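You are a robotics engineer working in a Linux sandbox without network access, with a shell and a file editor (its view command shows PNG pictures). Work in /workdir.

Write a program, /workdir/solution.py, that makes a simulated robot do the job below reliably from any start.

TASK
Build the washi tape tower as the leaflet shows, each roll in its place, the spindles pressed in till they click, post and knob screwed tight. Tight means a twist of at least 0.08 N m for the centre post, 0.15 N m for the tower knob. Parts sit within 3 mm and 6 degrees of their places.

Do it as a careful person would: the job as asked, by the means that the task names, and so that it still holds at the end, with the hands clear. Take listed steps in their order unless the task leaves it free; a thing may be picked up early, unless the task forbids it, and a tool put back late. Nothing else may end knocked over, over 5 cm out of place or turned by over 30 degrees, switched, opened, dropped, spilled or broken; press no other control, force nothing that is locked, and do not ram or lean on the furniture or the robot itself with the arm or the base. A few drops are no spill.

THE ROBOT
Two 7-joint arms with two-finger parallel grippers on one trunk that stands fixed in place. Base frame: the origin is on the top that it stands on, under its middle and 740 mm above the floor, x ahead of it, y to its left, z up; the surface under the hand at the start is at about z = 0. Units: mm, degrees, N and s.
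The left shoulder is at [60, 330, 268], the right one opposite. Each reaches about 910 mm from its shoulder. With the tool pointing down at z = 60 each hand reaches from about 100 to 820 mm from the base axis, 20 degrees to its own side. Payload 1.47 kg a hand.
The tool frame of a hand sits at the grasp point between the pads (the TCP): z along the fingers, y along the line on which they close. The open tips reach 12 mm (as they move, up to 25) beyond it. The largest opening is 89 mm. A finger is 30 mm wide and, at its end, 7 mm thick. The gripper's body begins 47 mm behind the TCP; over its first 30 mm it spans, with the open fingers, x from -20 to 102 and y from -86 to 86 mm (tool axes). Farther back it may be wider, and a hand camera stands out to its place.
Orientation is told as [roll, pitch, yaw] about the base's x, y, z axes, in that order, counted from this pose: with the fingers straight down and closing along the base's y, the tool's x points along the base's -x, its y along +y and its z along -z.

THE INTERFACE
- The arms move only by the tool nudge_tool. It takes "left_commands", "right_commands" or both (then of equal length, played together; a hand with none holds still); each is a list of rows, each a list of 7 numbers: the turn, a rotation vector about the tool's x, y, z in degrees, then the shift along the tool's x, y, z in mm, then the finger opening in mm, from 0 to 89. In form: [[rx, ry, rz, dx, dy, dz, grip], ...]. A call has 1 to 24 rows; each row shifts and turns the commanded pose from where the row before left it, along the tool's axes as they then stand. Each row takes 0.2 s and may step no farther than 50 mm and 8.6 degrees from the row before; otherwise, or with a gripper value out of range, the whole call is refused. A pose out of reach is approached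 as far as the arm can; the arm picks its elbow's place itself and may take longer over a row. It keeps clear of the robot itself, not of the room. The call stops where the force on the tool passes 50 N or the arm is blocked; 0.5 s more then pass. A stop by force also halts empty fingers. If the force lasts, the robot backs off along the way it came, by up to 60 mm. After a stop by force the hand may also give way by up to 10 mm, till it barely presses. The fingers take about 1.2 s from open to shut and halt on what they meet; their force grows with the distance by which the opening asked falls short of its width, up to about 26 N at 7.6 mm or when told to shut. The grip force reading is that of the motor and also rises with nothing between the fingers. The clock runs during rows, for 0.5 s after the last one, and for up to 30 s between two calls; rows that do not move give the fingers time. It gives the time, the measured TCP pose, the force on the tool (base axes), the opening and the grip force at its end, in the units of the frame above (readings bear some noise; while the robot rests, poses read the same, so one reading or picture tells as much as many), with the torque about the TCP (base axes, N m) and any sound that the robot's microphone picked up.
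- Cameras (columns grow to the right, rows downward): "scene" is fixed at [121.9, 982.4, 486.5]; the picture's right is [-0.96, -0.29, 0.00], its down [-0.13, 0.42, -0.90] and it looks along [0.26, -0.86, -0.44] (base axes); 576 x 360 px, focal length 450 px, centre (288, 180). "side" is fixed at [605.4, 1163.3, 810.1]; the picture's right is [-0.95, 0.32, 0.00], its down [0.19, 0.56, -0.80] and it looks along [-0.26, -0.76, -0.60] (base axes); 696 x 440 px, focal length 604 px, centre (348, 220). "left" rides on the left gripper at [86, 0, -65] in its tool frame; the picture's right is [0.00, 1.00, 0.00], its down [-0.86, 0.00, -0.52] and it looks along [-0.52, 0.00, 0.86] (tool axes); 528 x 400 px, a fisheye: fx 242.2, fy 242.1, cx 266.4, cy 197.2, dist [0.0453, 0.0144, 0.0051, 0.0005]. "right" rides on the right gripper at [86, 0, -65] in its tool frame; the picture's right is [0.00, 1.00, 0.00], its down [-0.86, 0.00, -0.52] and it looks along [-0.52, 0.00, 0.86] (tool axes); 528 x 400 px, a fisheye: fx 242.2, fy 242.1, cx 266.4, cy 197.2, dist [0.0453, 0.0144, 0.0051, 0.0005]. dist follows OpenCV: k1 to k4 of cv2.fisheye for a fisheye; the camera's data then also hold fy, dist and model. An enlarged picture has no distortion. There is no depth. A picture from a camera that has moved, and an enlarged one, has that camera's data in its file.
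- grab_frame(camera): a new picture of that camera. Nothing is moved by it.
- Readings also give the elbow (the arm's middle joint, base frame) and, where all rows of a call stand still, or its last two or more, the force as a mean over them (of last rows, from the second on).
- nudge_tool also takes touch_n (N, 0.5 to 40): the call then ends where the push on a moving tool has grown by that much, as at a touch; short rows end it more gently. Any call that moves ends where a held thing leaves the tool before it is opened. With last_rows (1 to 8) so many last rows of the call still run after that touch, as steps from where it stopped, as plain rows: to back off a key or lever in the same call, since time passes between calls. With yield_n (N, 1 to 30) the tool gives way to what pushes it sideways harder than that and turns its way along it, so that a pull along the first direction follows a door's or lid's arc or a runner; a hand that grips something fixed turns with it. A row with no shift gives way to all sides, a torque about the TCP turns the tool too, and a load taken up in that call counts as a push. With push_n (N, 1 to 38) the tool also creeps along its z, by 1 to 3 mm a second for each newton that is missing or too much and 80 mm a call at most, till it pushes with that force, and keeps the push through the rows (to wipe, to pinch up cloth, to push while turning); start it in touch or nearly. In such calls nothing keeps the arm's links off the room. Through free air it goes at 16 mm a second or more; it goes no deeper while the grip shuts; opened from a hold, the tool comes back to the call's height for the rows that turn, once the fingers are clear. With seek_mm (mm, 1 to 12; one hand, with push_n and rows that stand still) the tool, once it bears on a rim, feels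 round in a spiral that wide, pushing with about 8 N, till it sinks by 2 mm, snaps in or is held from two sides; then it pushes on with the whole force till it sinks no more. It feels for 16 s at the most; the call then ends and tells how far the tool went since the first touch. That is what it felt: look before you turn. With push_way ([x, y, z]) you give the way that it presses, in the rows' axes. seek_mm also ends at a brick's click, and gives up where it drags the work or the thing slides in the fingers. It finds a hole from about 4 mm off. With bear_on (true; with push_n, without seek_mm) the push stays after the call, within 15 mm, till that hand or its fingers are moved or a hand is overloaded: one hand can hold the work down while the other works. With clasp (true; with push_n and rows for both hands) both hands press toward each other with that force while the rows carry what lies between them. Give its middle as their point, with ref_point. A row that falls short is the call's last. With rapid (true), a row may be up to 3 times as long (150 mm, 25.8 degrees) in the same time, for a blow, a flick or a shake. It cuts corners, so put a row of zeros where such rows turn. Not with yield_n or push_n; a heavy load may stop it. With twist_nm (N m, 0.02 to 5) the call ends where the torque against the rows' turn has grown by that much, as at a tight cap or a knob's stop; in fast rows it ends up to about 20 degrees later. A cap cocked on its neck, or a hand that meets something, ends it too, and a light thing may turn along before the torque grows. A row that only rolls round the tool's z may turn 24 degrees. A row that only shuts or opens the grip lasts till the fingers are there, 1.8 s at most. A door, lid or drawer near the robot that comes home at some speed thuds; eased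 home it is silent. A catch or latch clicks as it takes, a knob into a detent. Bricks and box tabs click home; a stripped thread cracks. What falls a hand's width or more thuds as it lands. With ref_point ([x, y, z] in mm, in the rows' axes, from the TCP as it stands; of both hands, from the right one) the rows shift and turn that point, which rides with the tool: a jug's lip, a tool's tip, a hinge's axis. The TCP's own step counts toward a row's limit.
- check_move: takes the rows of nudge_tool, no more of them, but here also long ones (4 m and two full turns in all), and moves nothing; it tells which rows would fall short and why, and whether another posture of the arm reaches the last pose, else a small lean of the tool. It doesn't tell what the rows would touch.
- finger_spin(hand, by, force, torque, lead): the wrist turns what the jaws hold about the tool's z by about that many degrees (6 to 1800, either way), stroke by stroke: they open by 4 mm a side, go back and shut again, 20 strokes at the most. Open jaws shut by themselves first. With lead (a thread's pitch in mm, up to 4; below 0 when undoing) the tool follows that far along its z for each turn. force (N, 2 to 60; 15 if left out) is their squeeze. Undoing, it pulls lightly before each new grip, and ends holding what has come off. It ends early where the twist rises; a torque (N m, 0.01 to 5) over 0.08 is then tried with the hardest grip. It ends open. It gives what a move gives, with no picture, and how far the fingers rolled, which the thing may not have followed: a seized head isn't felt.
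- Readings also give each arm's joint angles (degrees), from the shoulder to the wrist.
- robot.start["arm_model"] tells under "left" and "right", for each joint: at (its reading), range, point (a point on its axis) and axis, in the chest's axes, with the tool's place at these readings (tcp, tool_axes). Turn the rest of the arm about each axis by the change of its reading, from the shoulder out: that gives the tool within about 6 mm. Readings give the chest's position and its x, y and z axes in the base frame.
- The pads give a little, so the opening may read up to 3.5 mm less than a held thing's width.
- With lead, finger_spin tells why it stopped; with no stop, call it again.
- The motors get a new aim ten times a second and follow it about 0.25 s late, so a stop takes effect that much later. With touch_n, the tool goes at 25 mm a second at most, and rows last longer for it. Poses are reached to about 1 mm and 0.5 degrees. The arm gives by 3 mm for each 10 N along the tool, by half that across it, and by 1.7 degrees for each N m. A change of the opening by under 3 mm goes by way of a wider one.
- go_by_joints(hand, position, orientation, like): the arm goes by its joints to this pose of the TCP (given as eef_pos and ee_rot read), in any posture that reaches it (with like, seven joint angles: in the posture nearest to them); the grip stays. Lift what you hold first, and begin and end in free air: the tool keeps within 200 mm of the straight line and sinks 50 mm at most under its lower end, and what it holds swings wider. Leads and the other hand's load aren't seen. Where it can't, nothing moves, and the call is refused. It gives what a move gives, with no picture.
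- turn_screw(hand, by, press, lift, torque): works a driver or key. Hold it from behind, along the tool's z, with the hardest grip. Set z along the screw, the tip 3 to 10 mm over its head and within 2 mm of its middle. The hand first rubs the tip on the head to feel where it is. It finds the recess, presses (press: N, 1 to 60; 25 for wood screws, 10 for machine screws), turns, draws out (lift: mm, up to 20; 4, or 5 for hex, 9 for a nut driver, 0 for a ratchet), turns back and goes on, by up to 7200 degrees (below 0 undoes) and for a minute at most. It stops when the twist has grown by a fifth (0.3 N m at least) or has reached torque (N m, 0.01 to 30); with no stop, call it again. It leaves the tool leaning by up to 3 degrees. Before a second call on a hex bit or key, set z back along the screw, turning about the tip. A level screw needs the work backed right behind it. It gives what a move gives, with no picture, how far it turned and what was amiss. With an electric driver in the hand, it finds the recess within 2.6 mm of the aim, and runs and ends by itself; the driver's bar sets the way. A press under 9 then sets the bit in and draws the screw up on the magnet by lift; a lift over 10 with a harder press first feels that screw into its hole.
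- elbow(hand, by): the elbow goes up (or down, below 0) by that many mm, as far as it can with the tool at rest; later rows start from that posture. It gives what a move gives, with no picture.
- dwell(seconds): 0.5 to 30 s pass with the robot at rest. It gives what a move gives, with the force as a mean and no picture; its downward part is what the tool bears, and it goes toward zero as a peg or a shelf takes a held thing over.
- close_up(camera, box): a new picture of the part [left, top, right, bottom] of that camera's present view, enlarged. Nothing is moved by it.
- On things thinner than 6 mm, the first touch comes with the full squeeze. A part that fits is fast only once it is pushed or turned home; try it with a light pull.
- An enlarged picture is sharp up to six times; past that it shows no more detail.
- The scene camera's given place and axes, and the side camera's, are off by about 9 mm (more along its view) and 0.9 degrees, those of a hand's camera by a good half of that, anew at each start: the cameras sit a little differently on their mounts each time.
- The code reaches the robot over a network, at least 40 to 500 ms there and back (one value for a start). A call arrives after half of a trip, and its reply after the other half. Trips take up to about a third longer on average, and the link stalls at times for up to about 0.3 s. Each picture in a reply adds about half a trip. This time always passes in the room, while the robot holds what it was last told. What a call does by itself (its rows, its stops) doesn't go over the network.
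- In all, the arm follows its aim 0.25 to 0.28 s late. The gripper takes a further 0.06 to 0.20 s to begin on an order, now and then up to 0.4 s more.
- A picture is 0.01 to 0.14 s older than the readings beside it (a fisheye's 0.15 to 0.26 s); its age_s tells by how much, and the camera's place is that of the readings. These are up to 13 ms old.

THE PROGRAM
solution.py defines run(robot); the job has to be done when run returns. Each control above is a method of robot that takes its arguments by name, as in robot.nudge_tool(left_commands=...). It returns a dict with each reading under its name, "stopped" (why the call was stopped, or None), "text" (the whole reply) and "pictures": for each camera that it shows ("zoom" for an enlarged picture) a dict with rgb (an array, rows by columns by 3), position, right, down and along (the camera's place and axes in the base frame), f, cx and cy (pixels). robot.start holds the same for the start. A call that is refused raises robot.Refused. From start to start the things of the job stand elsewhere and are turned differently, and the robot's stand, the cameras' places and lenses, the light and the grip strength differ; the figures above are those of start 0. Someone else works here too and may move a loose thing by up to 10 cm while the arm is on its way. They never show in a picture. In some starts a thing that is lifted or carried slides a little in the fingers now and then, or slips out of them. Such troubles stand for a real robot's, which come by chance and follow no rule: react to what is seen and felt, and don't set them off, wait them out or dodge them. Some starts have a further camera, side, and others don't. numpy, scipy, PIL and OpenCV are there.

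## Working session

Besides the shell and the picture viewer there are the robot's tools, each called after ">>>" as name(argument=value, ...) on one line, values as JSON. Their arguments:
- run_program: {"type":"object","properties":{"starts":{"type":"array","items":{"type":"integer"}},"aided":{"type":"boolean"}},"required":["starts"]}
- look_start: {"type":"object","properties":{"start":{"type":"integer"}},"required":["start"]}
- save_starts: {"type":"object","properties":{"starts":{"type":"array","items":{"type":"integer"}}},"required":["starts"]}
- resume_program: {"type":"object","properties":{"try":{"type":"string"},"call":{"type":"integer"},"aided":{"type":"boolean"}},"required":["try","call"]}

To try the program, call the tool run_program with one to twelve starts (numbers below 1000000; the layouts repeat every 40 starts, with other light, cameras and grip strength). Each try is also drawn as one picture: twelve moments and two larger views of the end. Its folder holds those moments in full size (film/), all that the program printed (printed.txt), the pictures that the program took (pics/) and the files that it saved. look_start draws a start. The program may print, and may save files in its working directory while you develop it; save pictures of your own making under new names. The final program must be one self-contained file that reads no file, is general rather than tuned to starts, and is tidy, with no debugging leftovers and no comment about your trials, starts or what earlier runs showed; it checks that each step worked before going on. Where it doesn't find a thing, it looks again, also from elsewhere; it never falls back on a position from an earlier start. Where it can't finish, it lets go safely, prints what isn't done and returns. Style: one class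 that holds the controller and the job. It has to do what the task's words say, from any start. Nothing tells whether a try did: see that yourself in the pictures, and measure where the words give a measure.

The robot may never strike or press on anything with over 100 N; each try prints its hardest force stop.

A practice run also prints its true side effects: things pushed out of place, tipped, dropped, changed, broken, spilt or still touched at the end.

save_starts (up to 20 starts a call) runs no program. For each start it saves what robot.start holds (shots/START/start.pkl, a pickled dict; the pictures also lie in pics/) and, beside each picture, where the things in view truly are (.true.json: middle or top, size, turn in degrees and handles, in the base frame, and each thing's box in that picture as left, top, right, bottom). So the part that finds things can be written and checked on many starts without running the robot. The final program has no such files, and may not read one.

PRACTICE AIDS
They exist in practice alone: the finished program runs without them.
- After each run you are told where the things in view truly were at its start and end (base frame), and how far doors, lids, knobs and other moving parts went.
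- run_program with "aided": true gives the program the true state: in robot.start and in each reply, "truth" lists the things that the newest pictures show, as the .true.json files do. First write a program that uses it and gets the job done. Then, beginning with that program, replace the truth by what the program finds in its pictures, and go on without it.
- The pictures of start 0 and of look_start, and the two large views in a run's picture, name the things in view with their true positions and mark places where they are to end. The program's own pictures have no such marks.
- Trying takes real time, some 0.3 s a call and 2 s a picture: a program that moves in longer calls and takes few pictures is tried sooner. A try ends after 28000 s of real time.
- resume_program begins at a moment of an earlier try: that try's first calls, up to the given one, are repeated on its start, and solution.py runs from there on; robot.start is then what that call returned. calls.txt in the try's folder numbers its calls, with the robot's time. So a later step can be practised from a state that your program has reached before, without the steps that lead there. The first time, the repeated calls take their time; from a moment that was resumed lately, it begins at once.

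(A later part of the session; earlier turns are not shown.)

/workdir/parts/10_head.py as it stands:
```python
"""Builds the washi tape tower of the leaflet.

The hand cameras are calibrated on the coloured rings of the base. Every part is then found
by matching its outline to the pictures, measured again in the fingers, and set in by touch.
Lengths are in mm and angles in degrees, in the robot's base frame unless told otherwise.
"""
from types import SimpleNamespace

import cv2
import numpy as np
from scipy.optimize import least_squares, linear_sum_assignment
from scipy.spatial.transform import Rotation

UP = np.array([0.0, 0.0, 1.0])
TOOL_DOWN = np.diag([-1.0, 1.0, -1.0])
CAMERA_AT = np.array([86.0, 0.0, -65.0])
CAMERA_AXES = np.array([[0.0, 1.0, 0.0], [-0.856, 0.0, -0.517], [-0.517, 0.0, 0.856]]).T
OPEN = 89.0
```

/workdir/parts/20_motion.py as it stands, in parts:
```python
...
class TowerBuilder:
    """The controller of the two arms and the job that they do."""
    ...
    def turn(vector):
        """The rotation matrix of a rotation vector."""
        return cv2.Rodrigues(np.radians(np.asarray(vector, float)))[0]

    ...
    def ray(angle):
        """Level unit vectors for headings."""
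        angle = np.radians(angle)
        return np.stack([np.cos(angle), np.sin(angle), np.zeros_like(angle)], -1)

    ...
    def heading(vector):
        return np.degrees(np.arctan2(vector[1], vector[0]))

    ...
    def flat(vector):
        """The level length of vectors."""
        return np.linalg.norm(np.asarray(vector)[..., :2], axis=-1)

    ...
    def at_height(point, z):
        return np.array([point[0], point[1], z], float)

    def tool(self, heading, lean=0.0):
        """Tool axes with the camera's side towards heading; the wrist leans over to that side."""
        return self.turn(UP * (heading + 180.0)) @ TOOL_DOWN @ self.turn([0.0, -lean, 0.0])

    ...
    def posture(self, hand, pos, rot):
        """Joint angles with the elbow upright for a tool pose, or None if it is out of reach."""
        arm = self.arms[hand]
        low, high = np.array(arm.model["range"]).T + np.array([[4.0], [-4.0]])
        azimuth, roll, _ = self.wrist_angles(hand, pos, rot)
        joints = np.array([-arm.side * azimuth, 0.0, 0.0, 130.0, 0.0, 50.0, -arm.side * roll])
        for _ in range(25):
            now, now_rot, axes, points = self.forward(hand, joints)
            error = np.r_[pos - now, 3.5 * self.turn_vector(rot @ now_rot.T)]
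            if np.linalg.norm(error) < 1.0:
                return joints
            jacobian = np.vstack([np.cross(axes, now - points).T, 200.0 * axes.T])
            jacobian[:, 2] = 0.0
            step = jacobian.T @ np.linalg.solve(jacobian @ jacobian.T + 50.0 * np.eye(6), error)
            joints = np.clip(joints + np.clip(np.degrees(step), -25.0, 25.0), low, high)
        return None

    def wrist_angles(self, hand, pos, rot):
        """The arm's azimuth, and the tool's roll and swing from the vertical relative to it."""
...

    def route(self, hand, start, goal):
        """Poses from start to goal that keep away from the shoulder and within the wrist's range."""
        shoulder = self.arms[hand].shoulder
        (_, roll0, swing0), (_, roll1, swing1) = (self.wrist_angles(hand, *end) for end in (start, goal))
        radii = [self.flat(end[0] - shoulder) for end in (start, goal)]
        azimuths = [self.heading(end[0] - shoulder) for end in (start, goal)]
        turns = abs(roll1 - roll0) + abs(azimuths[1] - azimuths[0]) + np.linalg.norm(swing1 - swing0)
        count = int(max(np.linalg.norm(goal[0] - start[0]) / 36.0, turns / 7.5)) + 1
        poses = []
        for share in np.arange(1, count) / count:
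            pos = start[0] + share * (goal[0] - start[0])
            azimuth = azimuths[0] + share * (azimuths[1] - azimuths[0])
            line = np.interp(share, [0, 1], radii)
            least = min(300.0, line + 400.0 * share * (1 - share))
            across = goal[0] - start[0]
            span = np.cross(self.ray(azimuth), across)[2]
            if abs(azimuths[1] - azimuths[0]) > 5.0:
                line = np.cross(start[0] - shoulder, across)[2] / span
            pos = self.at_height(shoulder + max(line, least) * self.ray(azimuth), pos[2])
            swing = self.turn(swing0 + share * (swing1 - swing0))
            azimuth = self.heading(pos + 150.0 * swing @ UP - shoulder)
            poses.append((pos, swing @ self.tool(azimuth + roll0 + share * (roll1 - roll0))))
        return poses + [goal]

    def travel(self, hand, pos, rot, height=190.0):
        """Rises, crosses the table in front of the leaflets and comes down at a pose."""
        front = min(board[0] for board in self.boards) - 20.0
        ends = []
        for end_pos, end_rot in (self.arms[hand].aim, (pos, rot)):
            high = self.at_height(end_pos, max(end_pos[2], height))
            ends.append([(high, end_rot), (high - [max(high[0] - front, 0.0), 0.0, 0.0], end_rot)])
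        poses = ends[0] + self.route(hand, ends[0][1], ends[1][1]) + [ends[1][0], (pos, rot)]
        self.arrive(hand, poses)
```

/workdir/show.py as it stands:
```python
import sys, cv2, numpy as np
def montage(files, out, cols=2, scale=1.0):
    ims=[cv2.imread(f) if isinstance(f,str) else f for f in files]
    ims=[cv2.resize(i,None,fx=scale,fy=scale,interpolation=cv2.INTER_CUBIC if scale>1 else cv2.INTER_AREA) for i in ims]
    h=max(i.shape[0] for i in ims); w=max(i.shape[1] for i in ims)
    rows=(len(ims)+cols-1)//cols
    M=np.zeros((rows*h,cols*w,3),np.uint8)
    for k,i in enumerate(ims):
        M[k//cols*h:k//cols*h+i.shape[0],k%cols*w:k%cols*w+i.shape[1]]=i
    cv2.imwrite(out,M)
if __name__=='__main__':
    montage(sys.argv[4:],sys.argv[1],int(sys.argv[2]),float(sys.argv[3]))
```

```bash
cd /workdir && python3 - <<'E'
s=open('parts/20_motion.py').read()
s=s.replace("0.0, 50.0, -arm.side * roll])","0.0, 50.0, arm.side * roll])")
a=s.index("    def route("); b=s.index("    def travel(")
s=s[:a]+'''    def route(self, hand, start, goal, front):
        """Poses from start to goal that sweep round the shoulder within the wrist's range."""
        shoulder = self.arms[hand].shoulder
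        ends = []
        for pos, rot in (start, goal):
            _, roll, swing = self.wrist_angles(hand, pos, rot)
            ends.append(np.r_[self.heading(pos - shoulder), self.flat(pos - shoulder), pos[2], roll, swing])
        change = ends[1] - ends[0]
        turns = abs(change[0]) + abs(change[3]) + np.linalg.norm(change[4:])
        length = np.linalg.norm([np.radians(change[0]) * max(ends[0][1], ends[1][1]), *change[1:3]])
        count = int(max(length / 36.0, turns / 7.5)) + 1
        poses = []
        for share in np.arange(1, count) / count:
            azimuth, radius, z, roll, *swing = ends[0] + share * change
            radius = max(radius, min(300.0, radius + 4.0 * abs(change[0]) * share * (1 - share)))
            pos = self.at_height(shoulder + radius * self.ray(azimuth), z)
            pos[0] = min(pos[0], front)
            swing = self.turn(swing)
            azimuth = self.heading(pos + 150.0 * swing @ UP - shoulder)
            poses.append((pos, swing @ self.tool(azimuth + roll)))
        return poses + [goal]

'''+s[b:]
s=s.replace("self.route(hand, ends[0][1], ends[1][1])","self.route(hand, ends[0][1], ends[1][1], front)")
open('parts/20_motion.py','w').write(s)
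E
cat parts/10_head.py parts/20_motion.py exp_survey.py > solution.py
python3 - <<'E'
import sys; sys.path.insert(0,'/workdir')
import pickle,numpy as np
from types import SimpleNamespace
import solution as S
st=pickle.load(open('/workdir/shots/0/start.pkl','rb'))
b=S.TowerBuilder(SimpleNamespace(start=st))
for h in('left','right'):
  for hd in(0,90,-90,170):
    print(h,hd,b.posture(h,np.array([380,100,200.]),b.tool(hd)))
r=b.route('left',(np.array([380,330,330.]),b.tool(-90)),(np.array([150,-100,200.]),b.tool(60)),500)
for p,R in r: print(p.round(),b.heading(R[:,0]).round())
E
```

```text
left 0 [ 3.57245971e+01 -1.26177073e+01  0.00000000e+00  1.35117976e+02
  8.79619997e-03  5.74959173e+01  3.57196054e+01]
left 90 [ 3.57289799e+01 -1.26073837e+01  0.00000000e+00  1.35108062e+02
  8.78366188e-03  5.74955116e+01  1.25723987e+02]
left -90 [ 3.57169549e+01 -1.26117839e+01  0.00000000e+00  1.35112285e+02
  8.79598351e-03  5.74956980e+01 -5.42880277e+01]
left 170 [ 3.57224071e+01 -1.26012029e+01  0.00000000e+00  1.35102123e+02
  8.78247408e-03  5.74952819e+01 -1.54282560e+02]
right 0 [5.33591956e+01 1.38665843e+01 0.00000000e+00 1.04267816e+02
 1.70078248e-03 6.18545351e+01 5.33644252e+01]
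right 90 [ 5.33569611e+01  1.38660092e+01  0.00000000e+00  1.04268596e+02
  1.70160657e-03  6.18543315e+01 -3.66378095e+01]
right -90 [5.33588669e+01 1.38704948e+01 0.00000000e+00 1.04262504e+02
 1.69955138e-03 6.18559333e+01 1.43364097e+02]
right 170 [ 5.33564865e+01  1.38695049e+01  0.00000000e+00  1.04263848e+02
  1.70055704e-03  6.18555816e+01 -1.16638283e+02]
[383. 319. 327.] -86.0
[385. 308. 324.] -83.0
[387. 297. 320.] -79.0
[389. 286. 317.] -75.0
[390. 275. 314.] -72.0
[391. 263. 311.] -68.0
[391. 251. 308.] -64.0
[391. 240. 305.] -61.0
[391. 228. 301.] -57.0
[390. 216. 298.] -53.0
[389. 204. 295.] -50.0
[387. 192. 292.] -46.0
[385. 180. 289.] -42.0
[382. 168. 286.] -39.0
[379. 156. 282.] -35.0
[376. 144. 279.] -31.0
[372. 132. 276.] -28.0
[368. 120. 273.] -24.0
[363. 108. 270.] -20.0
[357.  96. 267.] -17.0
[352.  85. 263.] -13.0
[346.  73. 260.] -10.0
[339.  62. 257.] -6.0
[332.  51. 254.] -2.0
[324.  40. 251.] 1.0
[317.  29. 248.] 5.0
[308.  18. 244.] 9.0
[299.   8. 241.] 12.0
[290.  -2. 238.] 16.0
[281. -12. 235.] 20.0
[271. -22. 232.] 23.0
[260. -31. 229.] 27.0
[249. -40. 225.] 31.0
[238. -49. 222.] 34.0
[227. -58. 219.] 38.0
[215. -66. 216.] 42.0
[202. -73. 213.] 45.0
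[190. -81. 210.] 49.0
[177. -87. 206.] 53.0
[164. -94. 203.] 56.0
[ 150. -100.  200.] 60.0
```

>>> run_program(starts=[1,2,4,6], aided=true)

```text
start 1: the program ran to its end; ended at 58 s after 32 calls; force stops 0; side effects: none; picture: runs/012_start1/film.png
truly, at the start (base frame, mm): tape tower base middle [230.0, 383.0, 13.0], turned 4.0 degrees; three-armed plate middle [127.0, 165.0, 5.0], turned -16.0 degrees; maple washi roll middle [389.0, 480.0, 8.0], turned 146.0 degrees; striped washi roll middle [73.0, 433.0, 8.0], turned 89.0 degrees; daisy washi roll middle [57.0, 611.0, 8.0], turned -30.0 degrees; spotted washi roll middle [326.0, 675.0, 8.0], turned -116.0 degrees; fern washi roll middle [412.0, 816.0, 8.0], turned 173.0 degrees; striped washi roll middle [318.0, 601.0, 8.0], turned -150.0 degrees; starry washi roll middle [406.0, 640.0, 8.0], turned 168.0 degrees; spotted washi roll middle [241.0, 649.0, 8.0], turned -140.0 degrees; maple washi roll middle [234.0, 745.0, 15.0], turned 4.0 degrees; fern washi roll middle [519.0, 746.0, 8.0], turned 112.0 degrees; starry washi roll middle [240.0, 511.0, 8.0], turned -10.0 degrees; centre post middle [428.0, 288.0, 46.0], turned -92.0 degrees; tape spindle middle [388.0, 554.0, 41.0], turned 140.0 degrees; tape spindle middle [264.0, 263.0, 41.0], turned 142.0 degrees
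truly, at the end (base frame, mm): tape tower base middle [230.0, 383.0, 13.0], turned 4.0 degrees; three-armed plate middle [127.0, 165.0, 5.0], turned -16.0 degrees; maple washi roll middle [389.0, 480.0, 8.0], turned 146.0 degrees; striped washi roll middle [73.0, 433.0, 8.0], turned 89.0 degrees; daisy washi roll middle [57.0, 611.0, 8.0], turned -30.0 degrees; spotted washi roll middle [326.0, 675.0, 8.0], turned -116.0 degrees; fern washi roll middle [412.0, 816.0, 8.0], turned 173.0 degrees; striped washi roll middle [318.0, 601.0, 8.0], turned -150.0 degrees; starry washi roll middle [406.0, 640.0, 8.0], turned 168.0 degrees; spotted washi roll middle [241.0, 649.0, 8.0], turned -140.0 degrees; maple washi roll middle [234.0, 745.0, 15.0], turned 4.0 degrees; fern washi roll middle [519.0, 746.0, 8.0], turned 112.0 degrees; starry washi roll middle [240.0, 511.0, 8.0], turned -10.0 degrees; centre post middle [428.0, 288.0, 46.0], turned -92.0 degrees; tape spindle middle [388.0, 554.0, 41.0], turned 140.0 degrees; tape spindle middle [264.0, 263.0, 41.0], turned 142.0 degrees
True True [1.0, -31.0, -0.6, 128.7, -0.5, 82.3, -89.5] [-50.8, -31.1, 0.5, 128.9, 0.4, 82.0, -0.3]
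[-38.4, -51.7, 44.6, 131.4, 33.5, 90.7, -96.6] 58.0

start 2: the program ran to its end; ended at 66 s after 35 calls; force stops 0; side effects: none; picture: runs/012_start2/film.png
truly, at the start (base frame, mm): tape tower base middle [425.0, 412.0, 13.0], turned -81.0 degrees; three-armed plate middle [199.0, 244.0, 5.0], turned -16.0 degrees; maple washi roll middle [298.0, 385.0, 8.0], turned 10.0 degrees; striped washi roll middle [317.0, 677.0, 8.0], turned -102.0 degrees; daisy washi roll middle [90.0, 640.0, 8.0], turned 65.0 degrees; spotted washi roll middle [555.0, 690.0, 8.0], turned 123.0 degrees; fern washi roll middle [470.0, 702.0, 8.0], turned -179.0 degrees; striped washi roll middle [416.0, 599.0, 8.0], turned 122.0 degrees; starry washi roll middle [495.0, 579.0, 8.0], turned 68.0 degrees; spotted washi roll middle [178.0, 750.0, 8.0], turned 53.0 degrees; maple washi roll middle [253.0, 780.0, 15.0], turned 129.0 degrees; fern washi roll middle [175.0, 536.0, 8.0], turned 178.0 degrees; starry washi roll middle [188.0, 419.0, 8.0], turned 16.0 degrees; centre post middle [387.0, 258.0, 46.0], turned -98.0 degrees; tape spindle middle [255.0, 623.0, 41.0], turned -87.0 degrees; tape spindle middle [229.0, 499.0, 41.0], turned -12.0 degrees
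truly, at the end (base frame, mm): tape tower base middle [425.0, 412.0, 13.0], turned -81.0 degrees; three-armed plate middle [199.0, 244.0, 5.0], turned -16.0 degrees; maple washi roll middle [298.0, 385.0, 8.0], turned 10.0 degrees; striped washi roll middle [317.0, 677.0, 8.0], turned -102.0 degrees; daisy washi roll middle [90.0, 640.0, 8.0], turned 65.0 degrees; spotted washi roll middle [555.0, 690.0, 8.0], turned 123.0 degrees; fern washi roll middle [470.0, 702.0, 8.0], turned -179.0 degrees; striped washi roll middle [416.0, 599.0, 8.0], turned 122.0 degrees; starry washi roll middle [495.0, 579.0, 8.0], turned 68.0 degrees; spotted washi roll middle [178.0, 750.0, 8.0], turned 53.0 degrees; maple washi roll middle [253.0, 780.0, 15.0], turned 129.0 degrees; fern washi roll middle [175.0, 536.0, 8.0], turned 178.0 degrees; starry washi roll middle [188.0, 419.0, 8.0], turned 16.0 degrees; centre post middle [387.0, 258.0, 46.0], turned -98.0 degrees; tape spindle middle [255.0, 623.0, 41.0], turned -87.0 degrees; tape spindle middle [229.0, 499.0, 41.0], turned -12.0 degrees
True True [-0.2, -30.9, 0.1, 128.6, 0.1, 82.4, -90.2] [-50.9, -30.8, 0.6, 128.6, 0.4, 82.4, -0.5]
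[-19.7, -42.0, 31.3, 134.9, 20.4, 83.2, -87.7] 65.7

start 4: the program ran to its end; ended at 67 s after 29 calls; force stops 0; side effects: none; picture: runs/012_start4/film.png
truly, at the start (base frame, mm): tape tower base middle [408.0, 86.0, 13.0], turned -90.0 degrees; three-armed plate middle [209.0, -119.0, 5.0], turned -48.0 degrees; maple washi roll middle [418.0, 256.0, 8.0], turned -73.0 degrees; striped washi roll middle [573.0, 425.0, 8.0], turned 126.0 degrees; daisy washi roll middle [342.0, 220.0, 8.0], turned -96.0 degrees; spotted washi roll middle [333.0, 393.0, 8.0], turned -39.0 degrees; fern washi roll middle [96.0, 414.0, 8.0], turned 71.0 degrees; striped washi roll middle [448.0, 413.0, 8.0], turned 122.0 degrees; starry washi roll middle [178.0, 473.0, 8.0], turned -31.0 degrees; spotted washi roll middle [494.0, 305.0, 8.0], turned 59.0 degrees; maple washi roll middle [358.0, 465.0, 15.0], turned 14.0 degrees; fern washi roll middle [99.0, 186.0, 8.0], turned -57.0 degrees; starry washi roll middle [228.0, 167.0, 8.0], turned 114.0 degrees; centre post middle [419.0, -69.0, 46.0], turned -82.0 degrees; tape spindle middle [259.0, 317.0, 41.0], turned -97.0 degrees; tape spindle middle [241.0, 29.0, 41.0], turned -164.0 degrees
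truly, at the end (base frame, mm): tape tower base middle [408.0, 86.0, 13.0], turned -90.0 degrees; three-armed plate middle [209.0, -119.0, 5.0], turned -48.0 degrees; maple washi roll middle [418.0, 256.0, 8.0], turned -73.0 degrees; striped washi roll middle [573.0, 425.0, 8.0], turned 126.0 degrees; daisy washi roll middle [342.0, 220.0, 8.0], turned -96.0 degrees; spotted washi roll middle [333.0, 393.0, 8.0], turned -39.0 degrees; fern washi roll middle [96.0, 414.0, 8.0], turned 71.0 degrees; striped washi roll middle [448.0, 413.0, 8.0], turned 122.0 degrees; starry washi roll middle [178.0, 473.0, 8.0], turned -31.0 degrees; spotted washi roll middle [494.0, 305.0, 8.0], turned 59.0 degrees; maple washi roll middle [358.0, 465.0, 15.0], turned 14.0 degrees; fern washi roll middle [99.0, 186.0, 8.0], turned -57.0 degrees; starry washi roll middle [228.0, 167.0, 8.0], turned 114.0 degrees; centre post middle [419.0, -69.0, 46.0], turned -82.0 degrees; tape spindle middle [259.0, 317.0, 41.0], turned -97.0 degrees; tape spindle middle [241.0, 29.0, 41.0], turned -164.0 degrees
True True [1.4, -31.1, -1.0, 128.8, -0.7, 82.2, -89.3] [-50.9, -30.9, 0.6, 128.6, 0.4, 82.3, -0.5]
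[61.1, 9.5, -3.3, 93.8, 0.4, 76.5, -32.2] 66.2

start 6: the program ran to its end; ended at 54 s after 29 calls; force stops 0; side effects: none; picture: runs/012_start6/film.png
truly, at the start (base frame, mm): tape tower base middle [284.0, -8.0, 13.0], turned -9.0 degrees; three-armed plate middle [203.0, -221.0, 5.0], turned -24.0 degrees; maple washi roll middle [383.0, 138.0, 8.0], turned 18.0 degrees; striped washi roll middle [113.0, 414.0, 8.0], turned -86.0 degrees; daisy washi roll middle [341.0, 344.0, 8.0], turned -131.0 degrees; spotted washi roll middle [299.0, 421.0, 8.0], turned -119.0 degrees; fern washi roll middle [267.0, 250.0, 8.0], turned -80.0 degrees; striped washi roll middle [426.0, 376.0, 8.0], turned -79.0 degrees; starry washi roll middle [283.0, 146.0, 8.0], turned 101.0 degrees; spotted washi roll middle [152.0, 48.0, 8.0], turned -76.0 degrees; maple washi roll middle [198.0, 345.0, 15.0], turned 90.0 degrees; fern washi roll middle [263.0, 328.0, 8.0], turned 59.0 degrees; starry washi roll middle [338.0, 260.0, 8.0], turned -53.0 degrees; centre post middle [416.0, -85.0, 46.0], turned -90.0 degrees; tape spindle middle [86.0, 31.0, 41.0], turned 148.0 degrees; tape spindle middle [346.0, -192.0, 41.0], turned -108.0 degrees
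truly, at the end (base frame, mm): tape tower base middle [284.0, -8.0, 13.0], turned -9.0 degrees; three-armed plate middle [203.0, -221.0, 5.0], turned -24.0 degrees; maple washi roll middle [383.0, 138.0, 8.0], turned 18.0 degrees; striped washi roll middle [113.0, 414.0, 8.0], turned -86.0 degrees; daisy washi roll middle [341.0, 344.0, 8.0], turned -131.0 degrees; spotted washi roll middle [299.0, 421.0, 8.0], turned -119.0 degrees; fern washi roll middle [267.0, 250.0, 8.0], turned -80.0 degrees; striped washi roll middle [426.0, 376.0, 8.0], turned -79.0 degrees; starry washi roll middle [283.0, 146.0, 8.0], turned 101.0 degrees; spotted washi roll middle [152.0, 48.0, 8.0], turned -76.0 degrees; maple washi roll middle [198.0, 345.0, 15.0], turned 90.0 degrees; fern washi roll middle [263.0, 328.0, 8.0], turned 59.0 degrees; starry washi roll middle [338.0, 260.0, 8.0], turned -53.0 degrees; centre post middle [416.0, -85.0, 46.0], turned -90.0 degrees; tape spindle middle [86.0, 31.0, 41.0], turned 148.0 degrees; tape spindle middle [346.0, -192.0, 41.0], turned -108.0 degrees
True True [1.3, -31.3, -1.0, 129.0, -0.6, 82.0, -89.3] [-51.1, -30.9, 0.7, 128.7, 0.6, 82.2, -0.6]
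[53.4, 28.9, 13.8, 66.9, -6.5, 85.0, -23.9] 53.4
```

```bash
cd /workdir && ls runs/012_start1 runs/012_start1/pics | head -60 && python3 - <<'E'
import pickle,cv2,numpy as np
from show import montage
for n in (1,6):
    P=pickle.load(open(f'runs/012_start{n}/pics.pkl','rb'))
    montage([p['rgb'][...,::-1].copy() for p in P if p['tag']=='survey'],f'v/s{n}.png',3,1)
E
```

```text
runs/012_start1:
calls.txt
film
film.png
pics
pics.pkl
printed.txt
solution.py

runs/012_start1/pics:
000_left.json
000_left.png
000_right.json
000_right.png
000_scene.json
000_scene.png
000_side.json
000_side.png
008_left.json
008_left.png
009_zoom.json
009_zoom.png
011_left.json
011_left.png
012_zoom.json
012_zoom.png
015_left.json
015_left.png
016_zoom.json
016_zoom.png
018_left.json
018_left.png
019_zoom.json
019_zoom.png
023_left.json
023_left.png
027_left.json
027_left.png
029_left.json
029_left.png
033_left.json
033_left.png
037_left.json
037_left.png
040_left.json
040_left.png
```

View /workdir/v/s1.png

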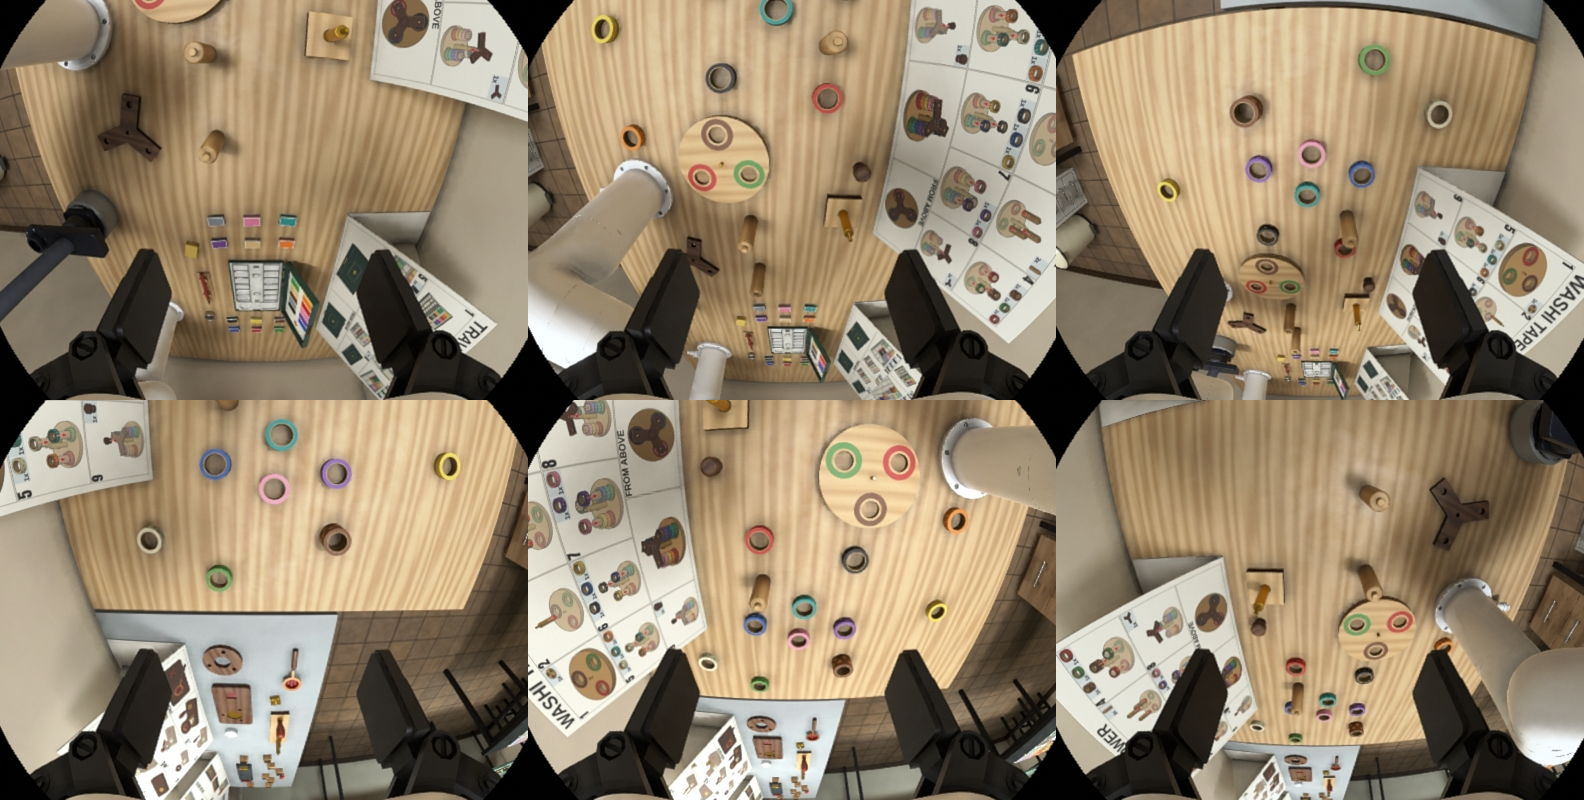

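View /workdir/v/s6.png

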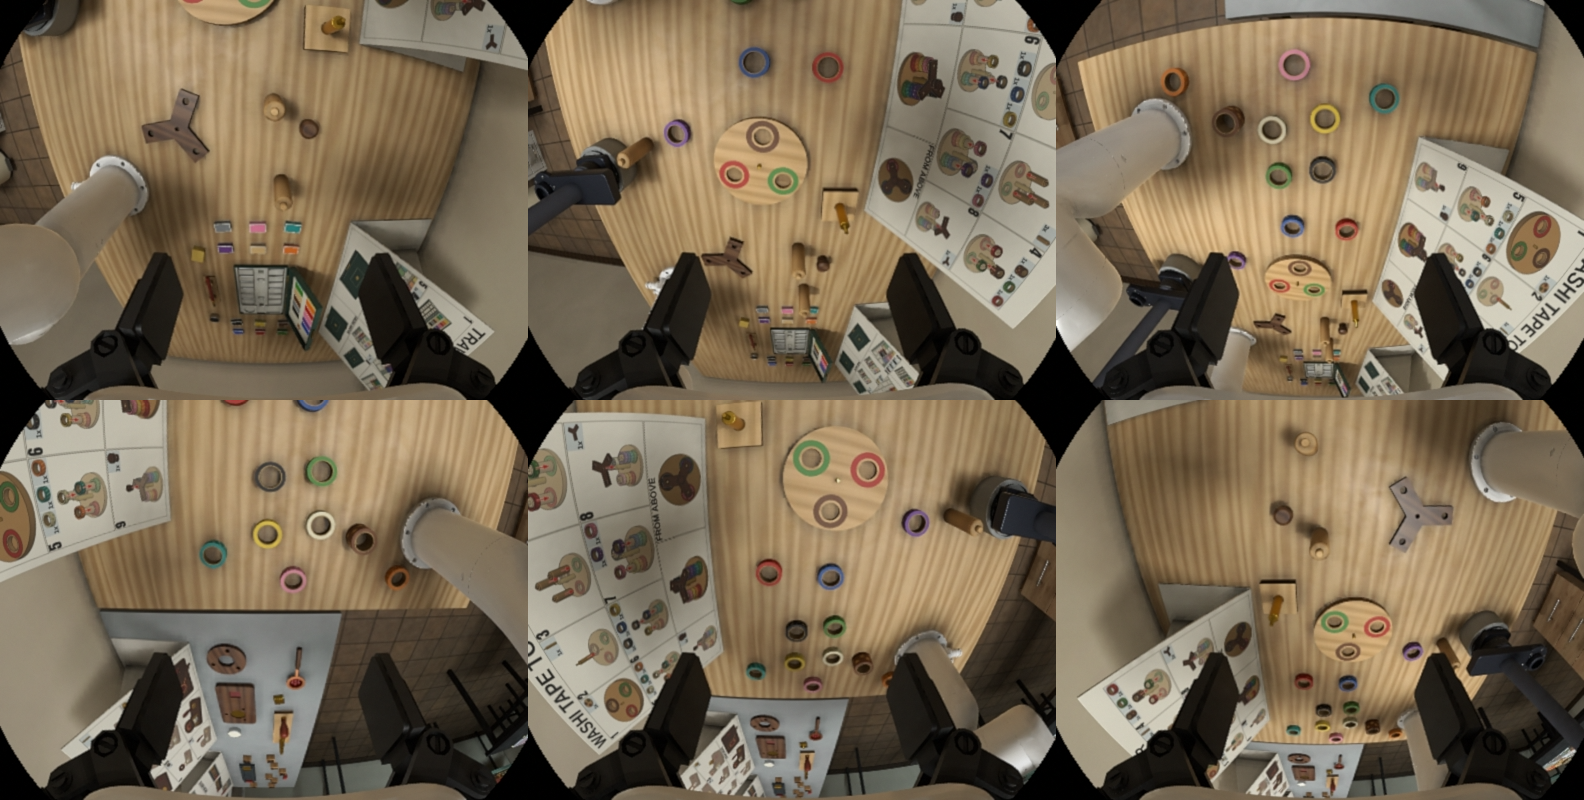

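```bash
cd /workdir && python3 - <<'E'
import pickle,cv2,numpy as np
from show import montage
P=pickle.load(open('runs/005_start0/pics.pkl','rb'))
print([(i,p['tag'],p['hand'][0],p['rgb'].shape[:2]) for i,p in enumerate(P) if 'model' not in p and p['tag']!='base'])
Z=[p['rgb'][...,::-1].copy() for p in P if 'model' not in p and p['tag']!='base']
Q=pickle.load(open('runs/012_start6/pics.pkl','rb'))
Z+=[p['rgb'][...,::-1].copy() for p in Q if p['tag']=='cal'][:2]
montage(Z,'v/a.png',5,0.6)
E
```

```text
[(13, 'part328', 'r', (528, 528)), (14, 'part415', 'r', (528, 528)), (15, 'part493', 'r', (528, 528)), (16, 'part178', 'r', (528, 528)), (18, 'part328', 'r', (528, 528)), (19, 'part415', 'r', (528, 528)), (20, 'part493', 'r', (528, 528)), (21, 'part178', 'r', (528, 528)), (23, 'part328', 'r', (528, 528)), (24, 'part415', 'r', (528, 528)), (25, 'part493', 'r', (528, 528)), (26, 'part178', 'r', (528, 528)), (28, 'part328', 'r', (528, 528)), (29, 'part415', 'r', (528, 528)), (30, 'part493', 'r', (528, 528)), (31, 'part178', 'r', (528, 528)), (32, 'plate', 'r', (528, 528)), (33, 'plate', 'r', (528, 528))]
```

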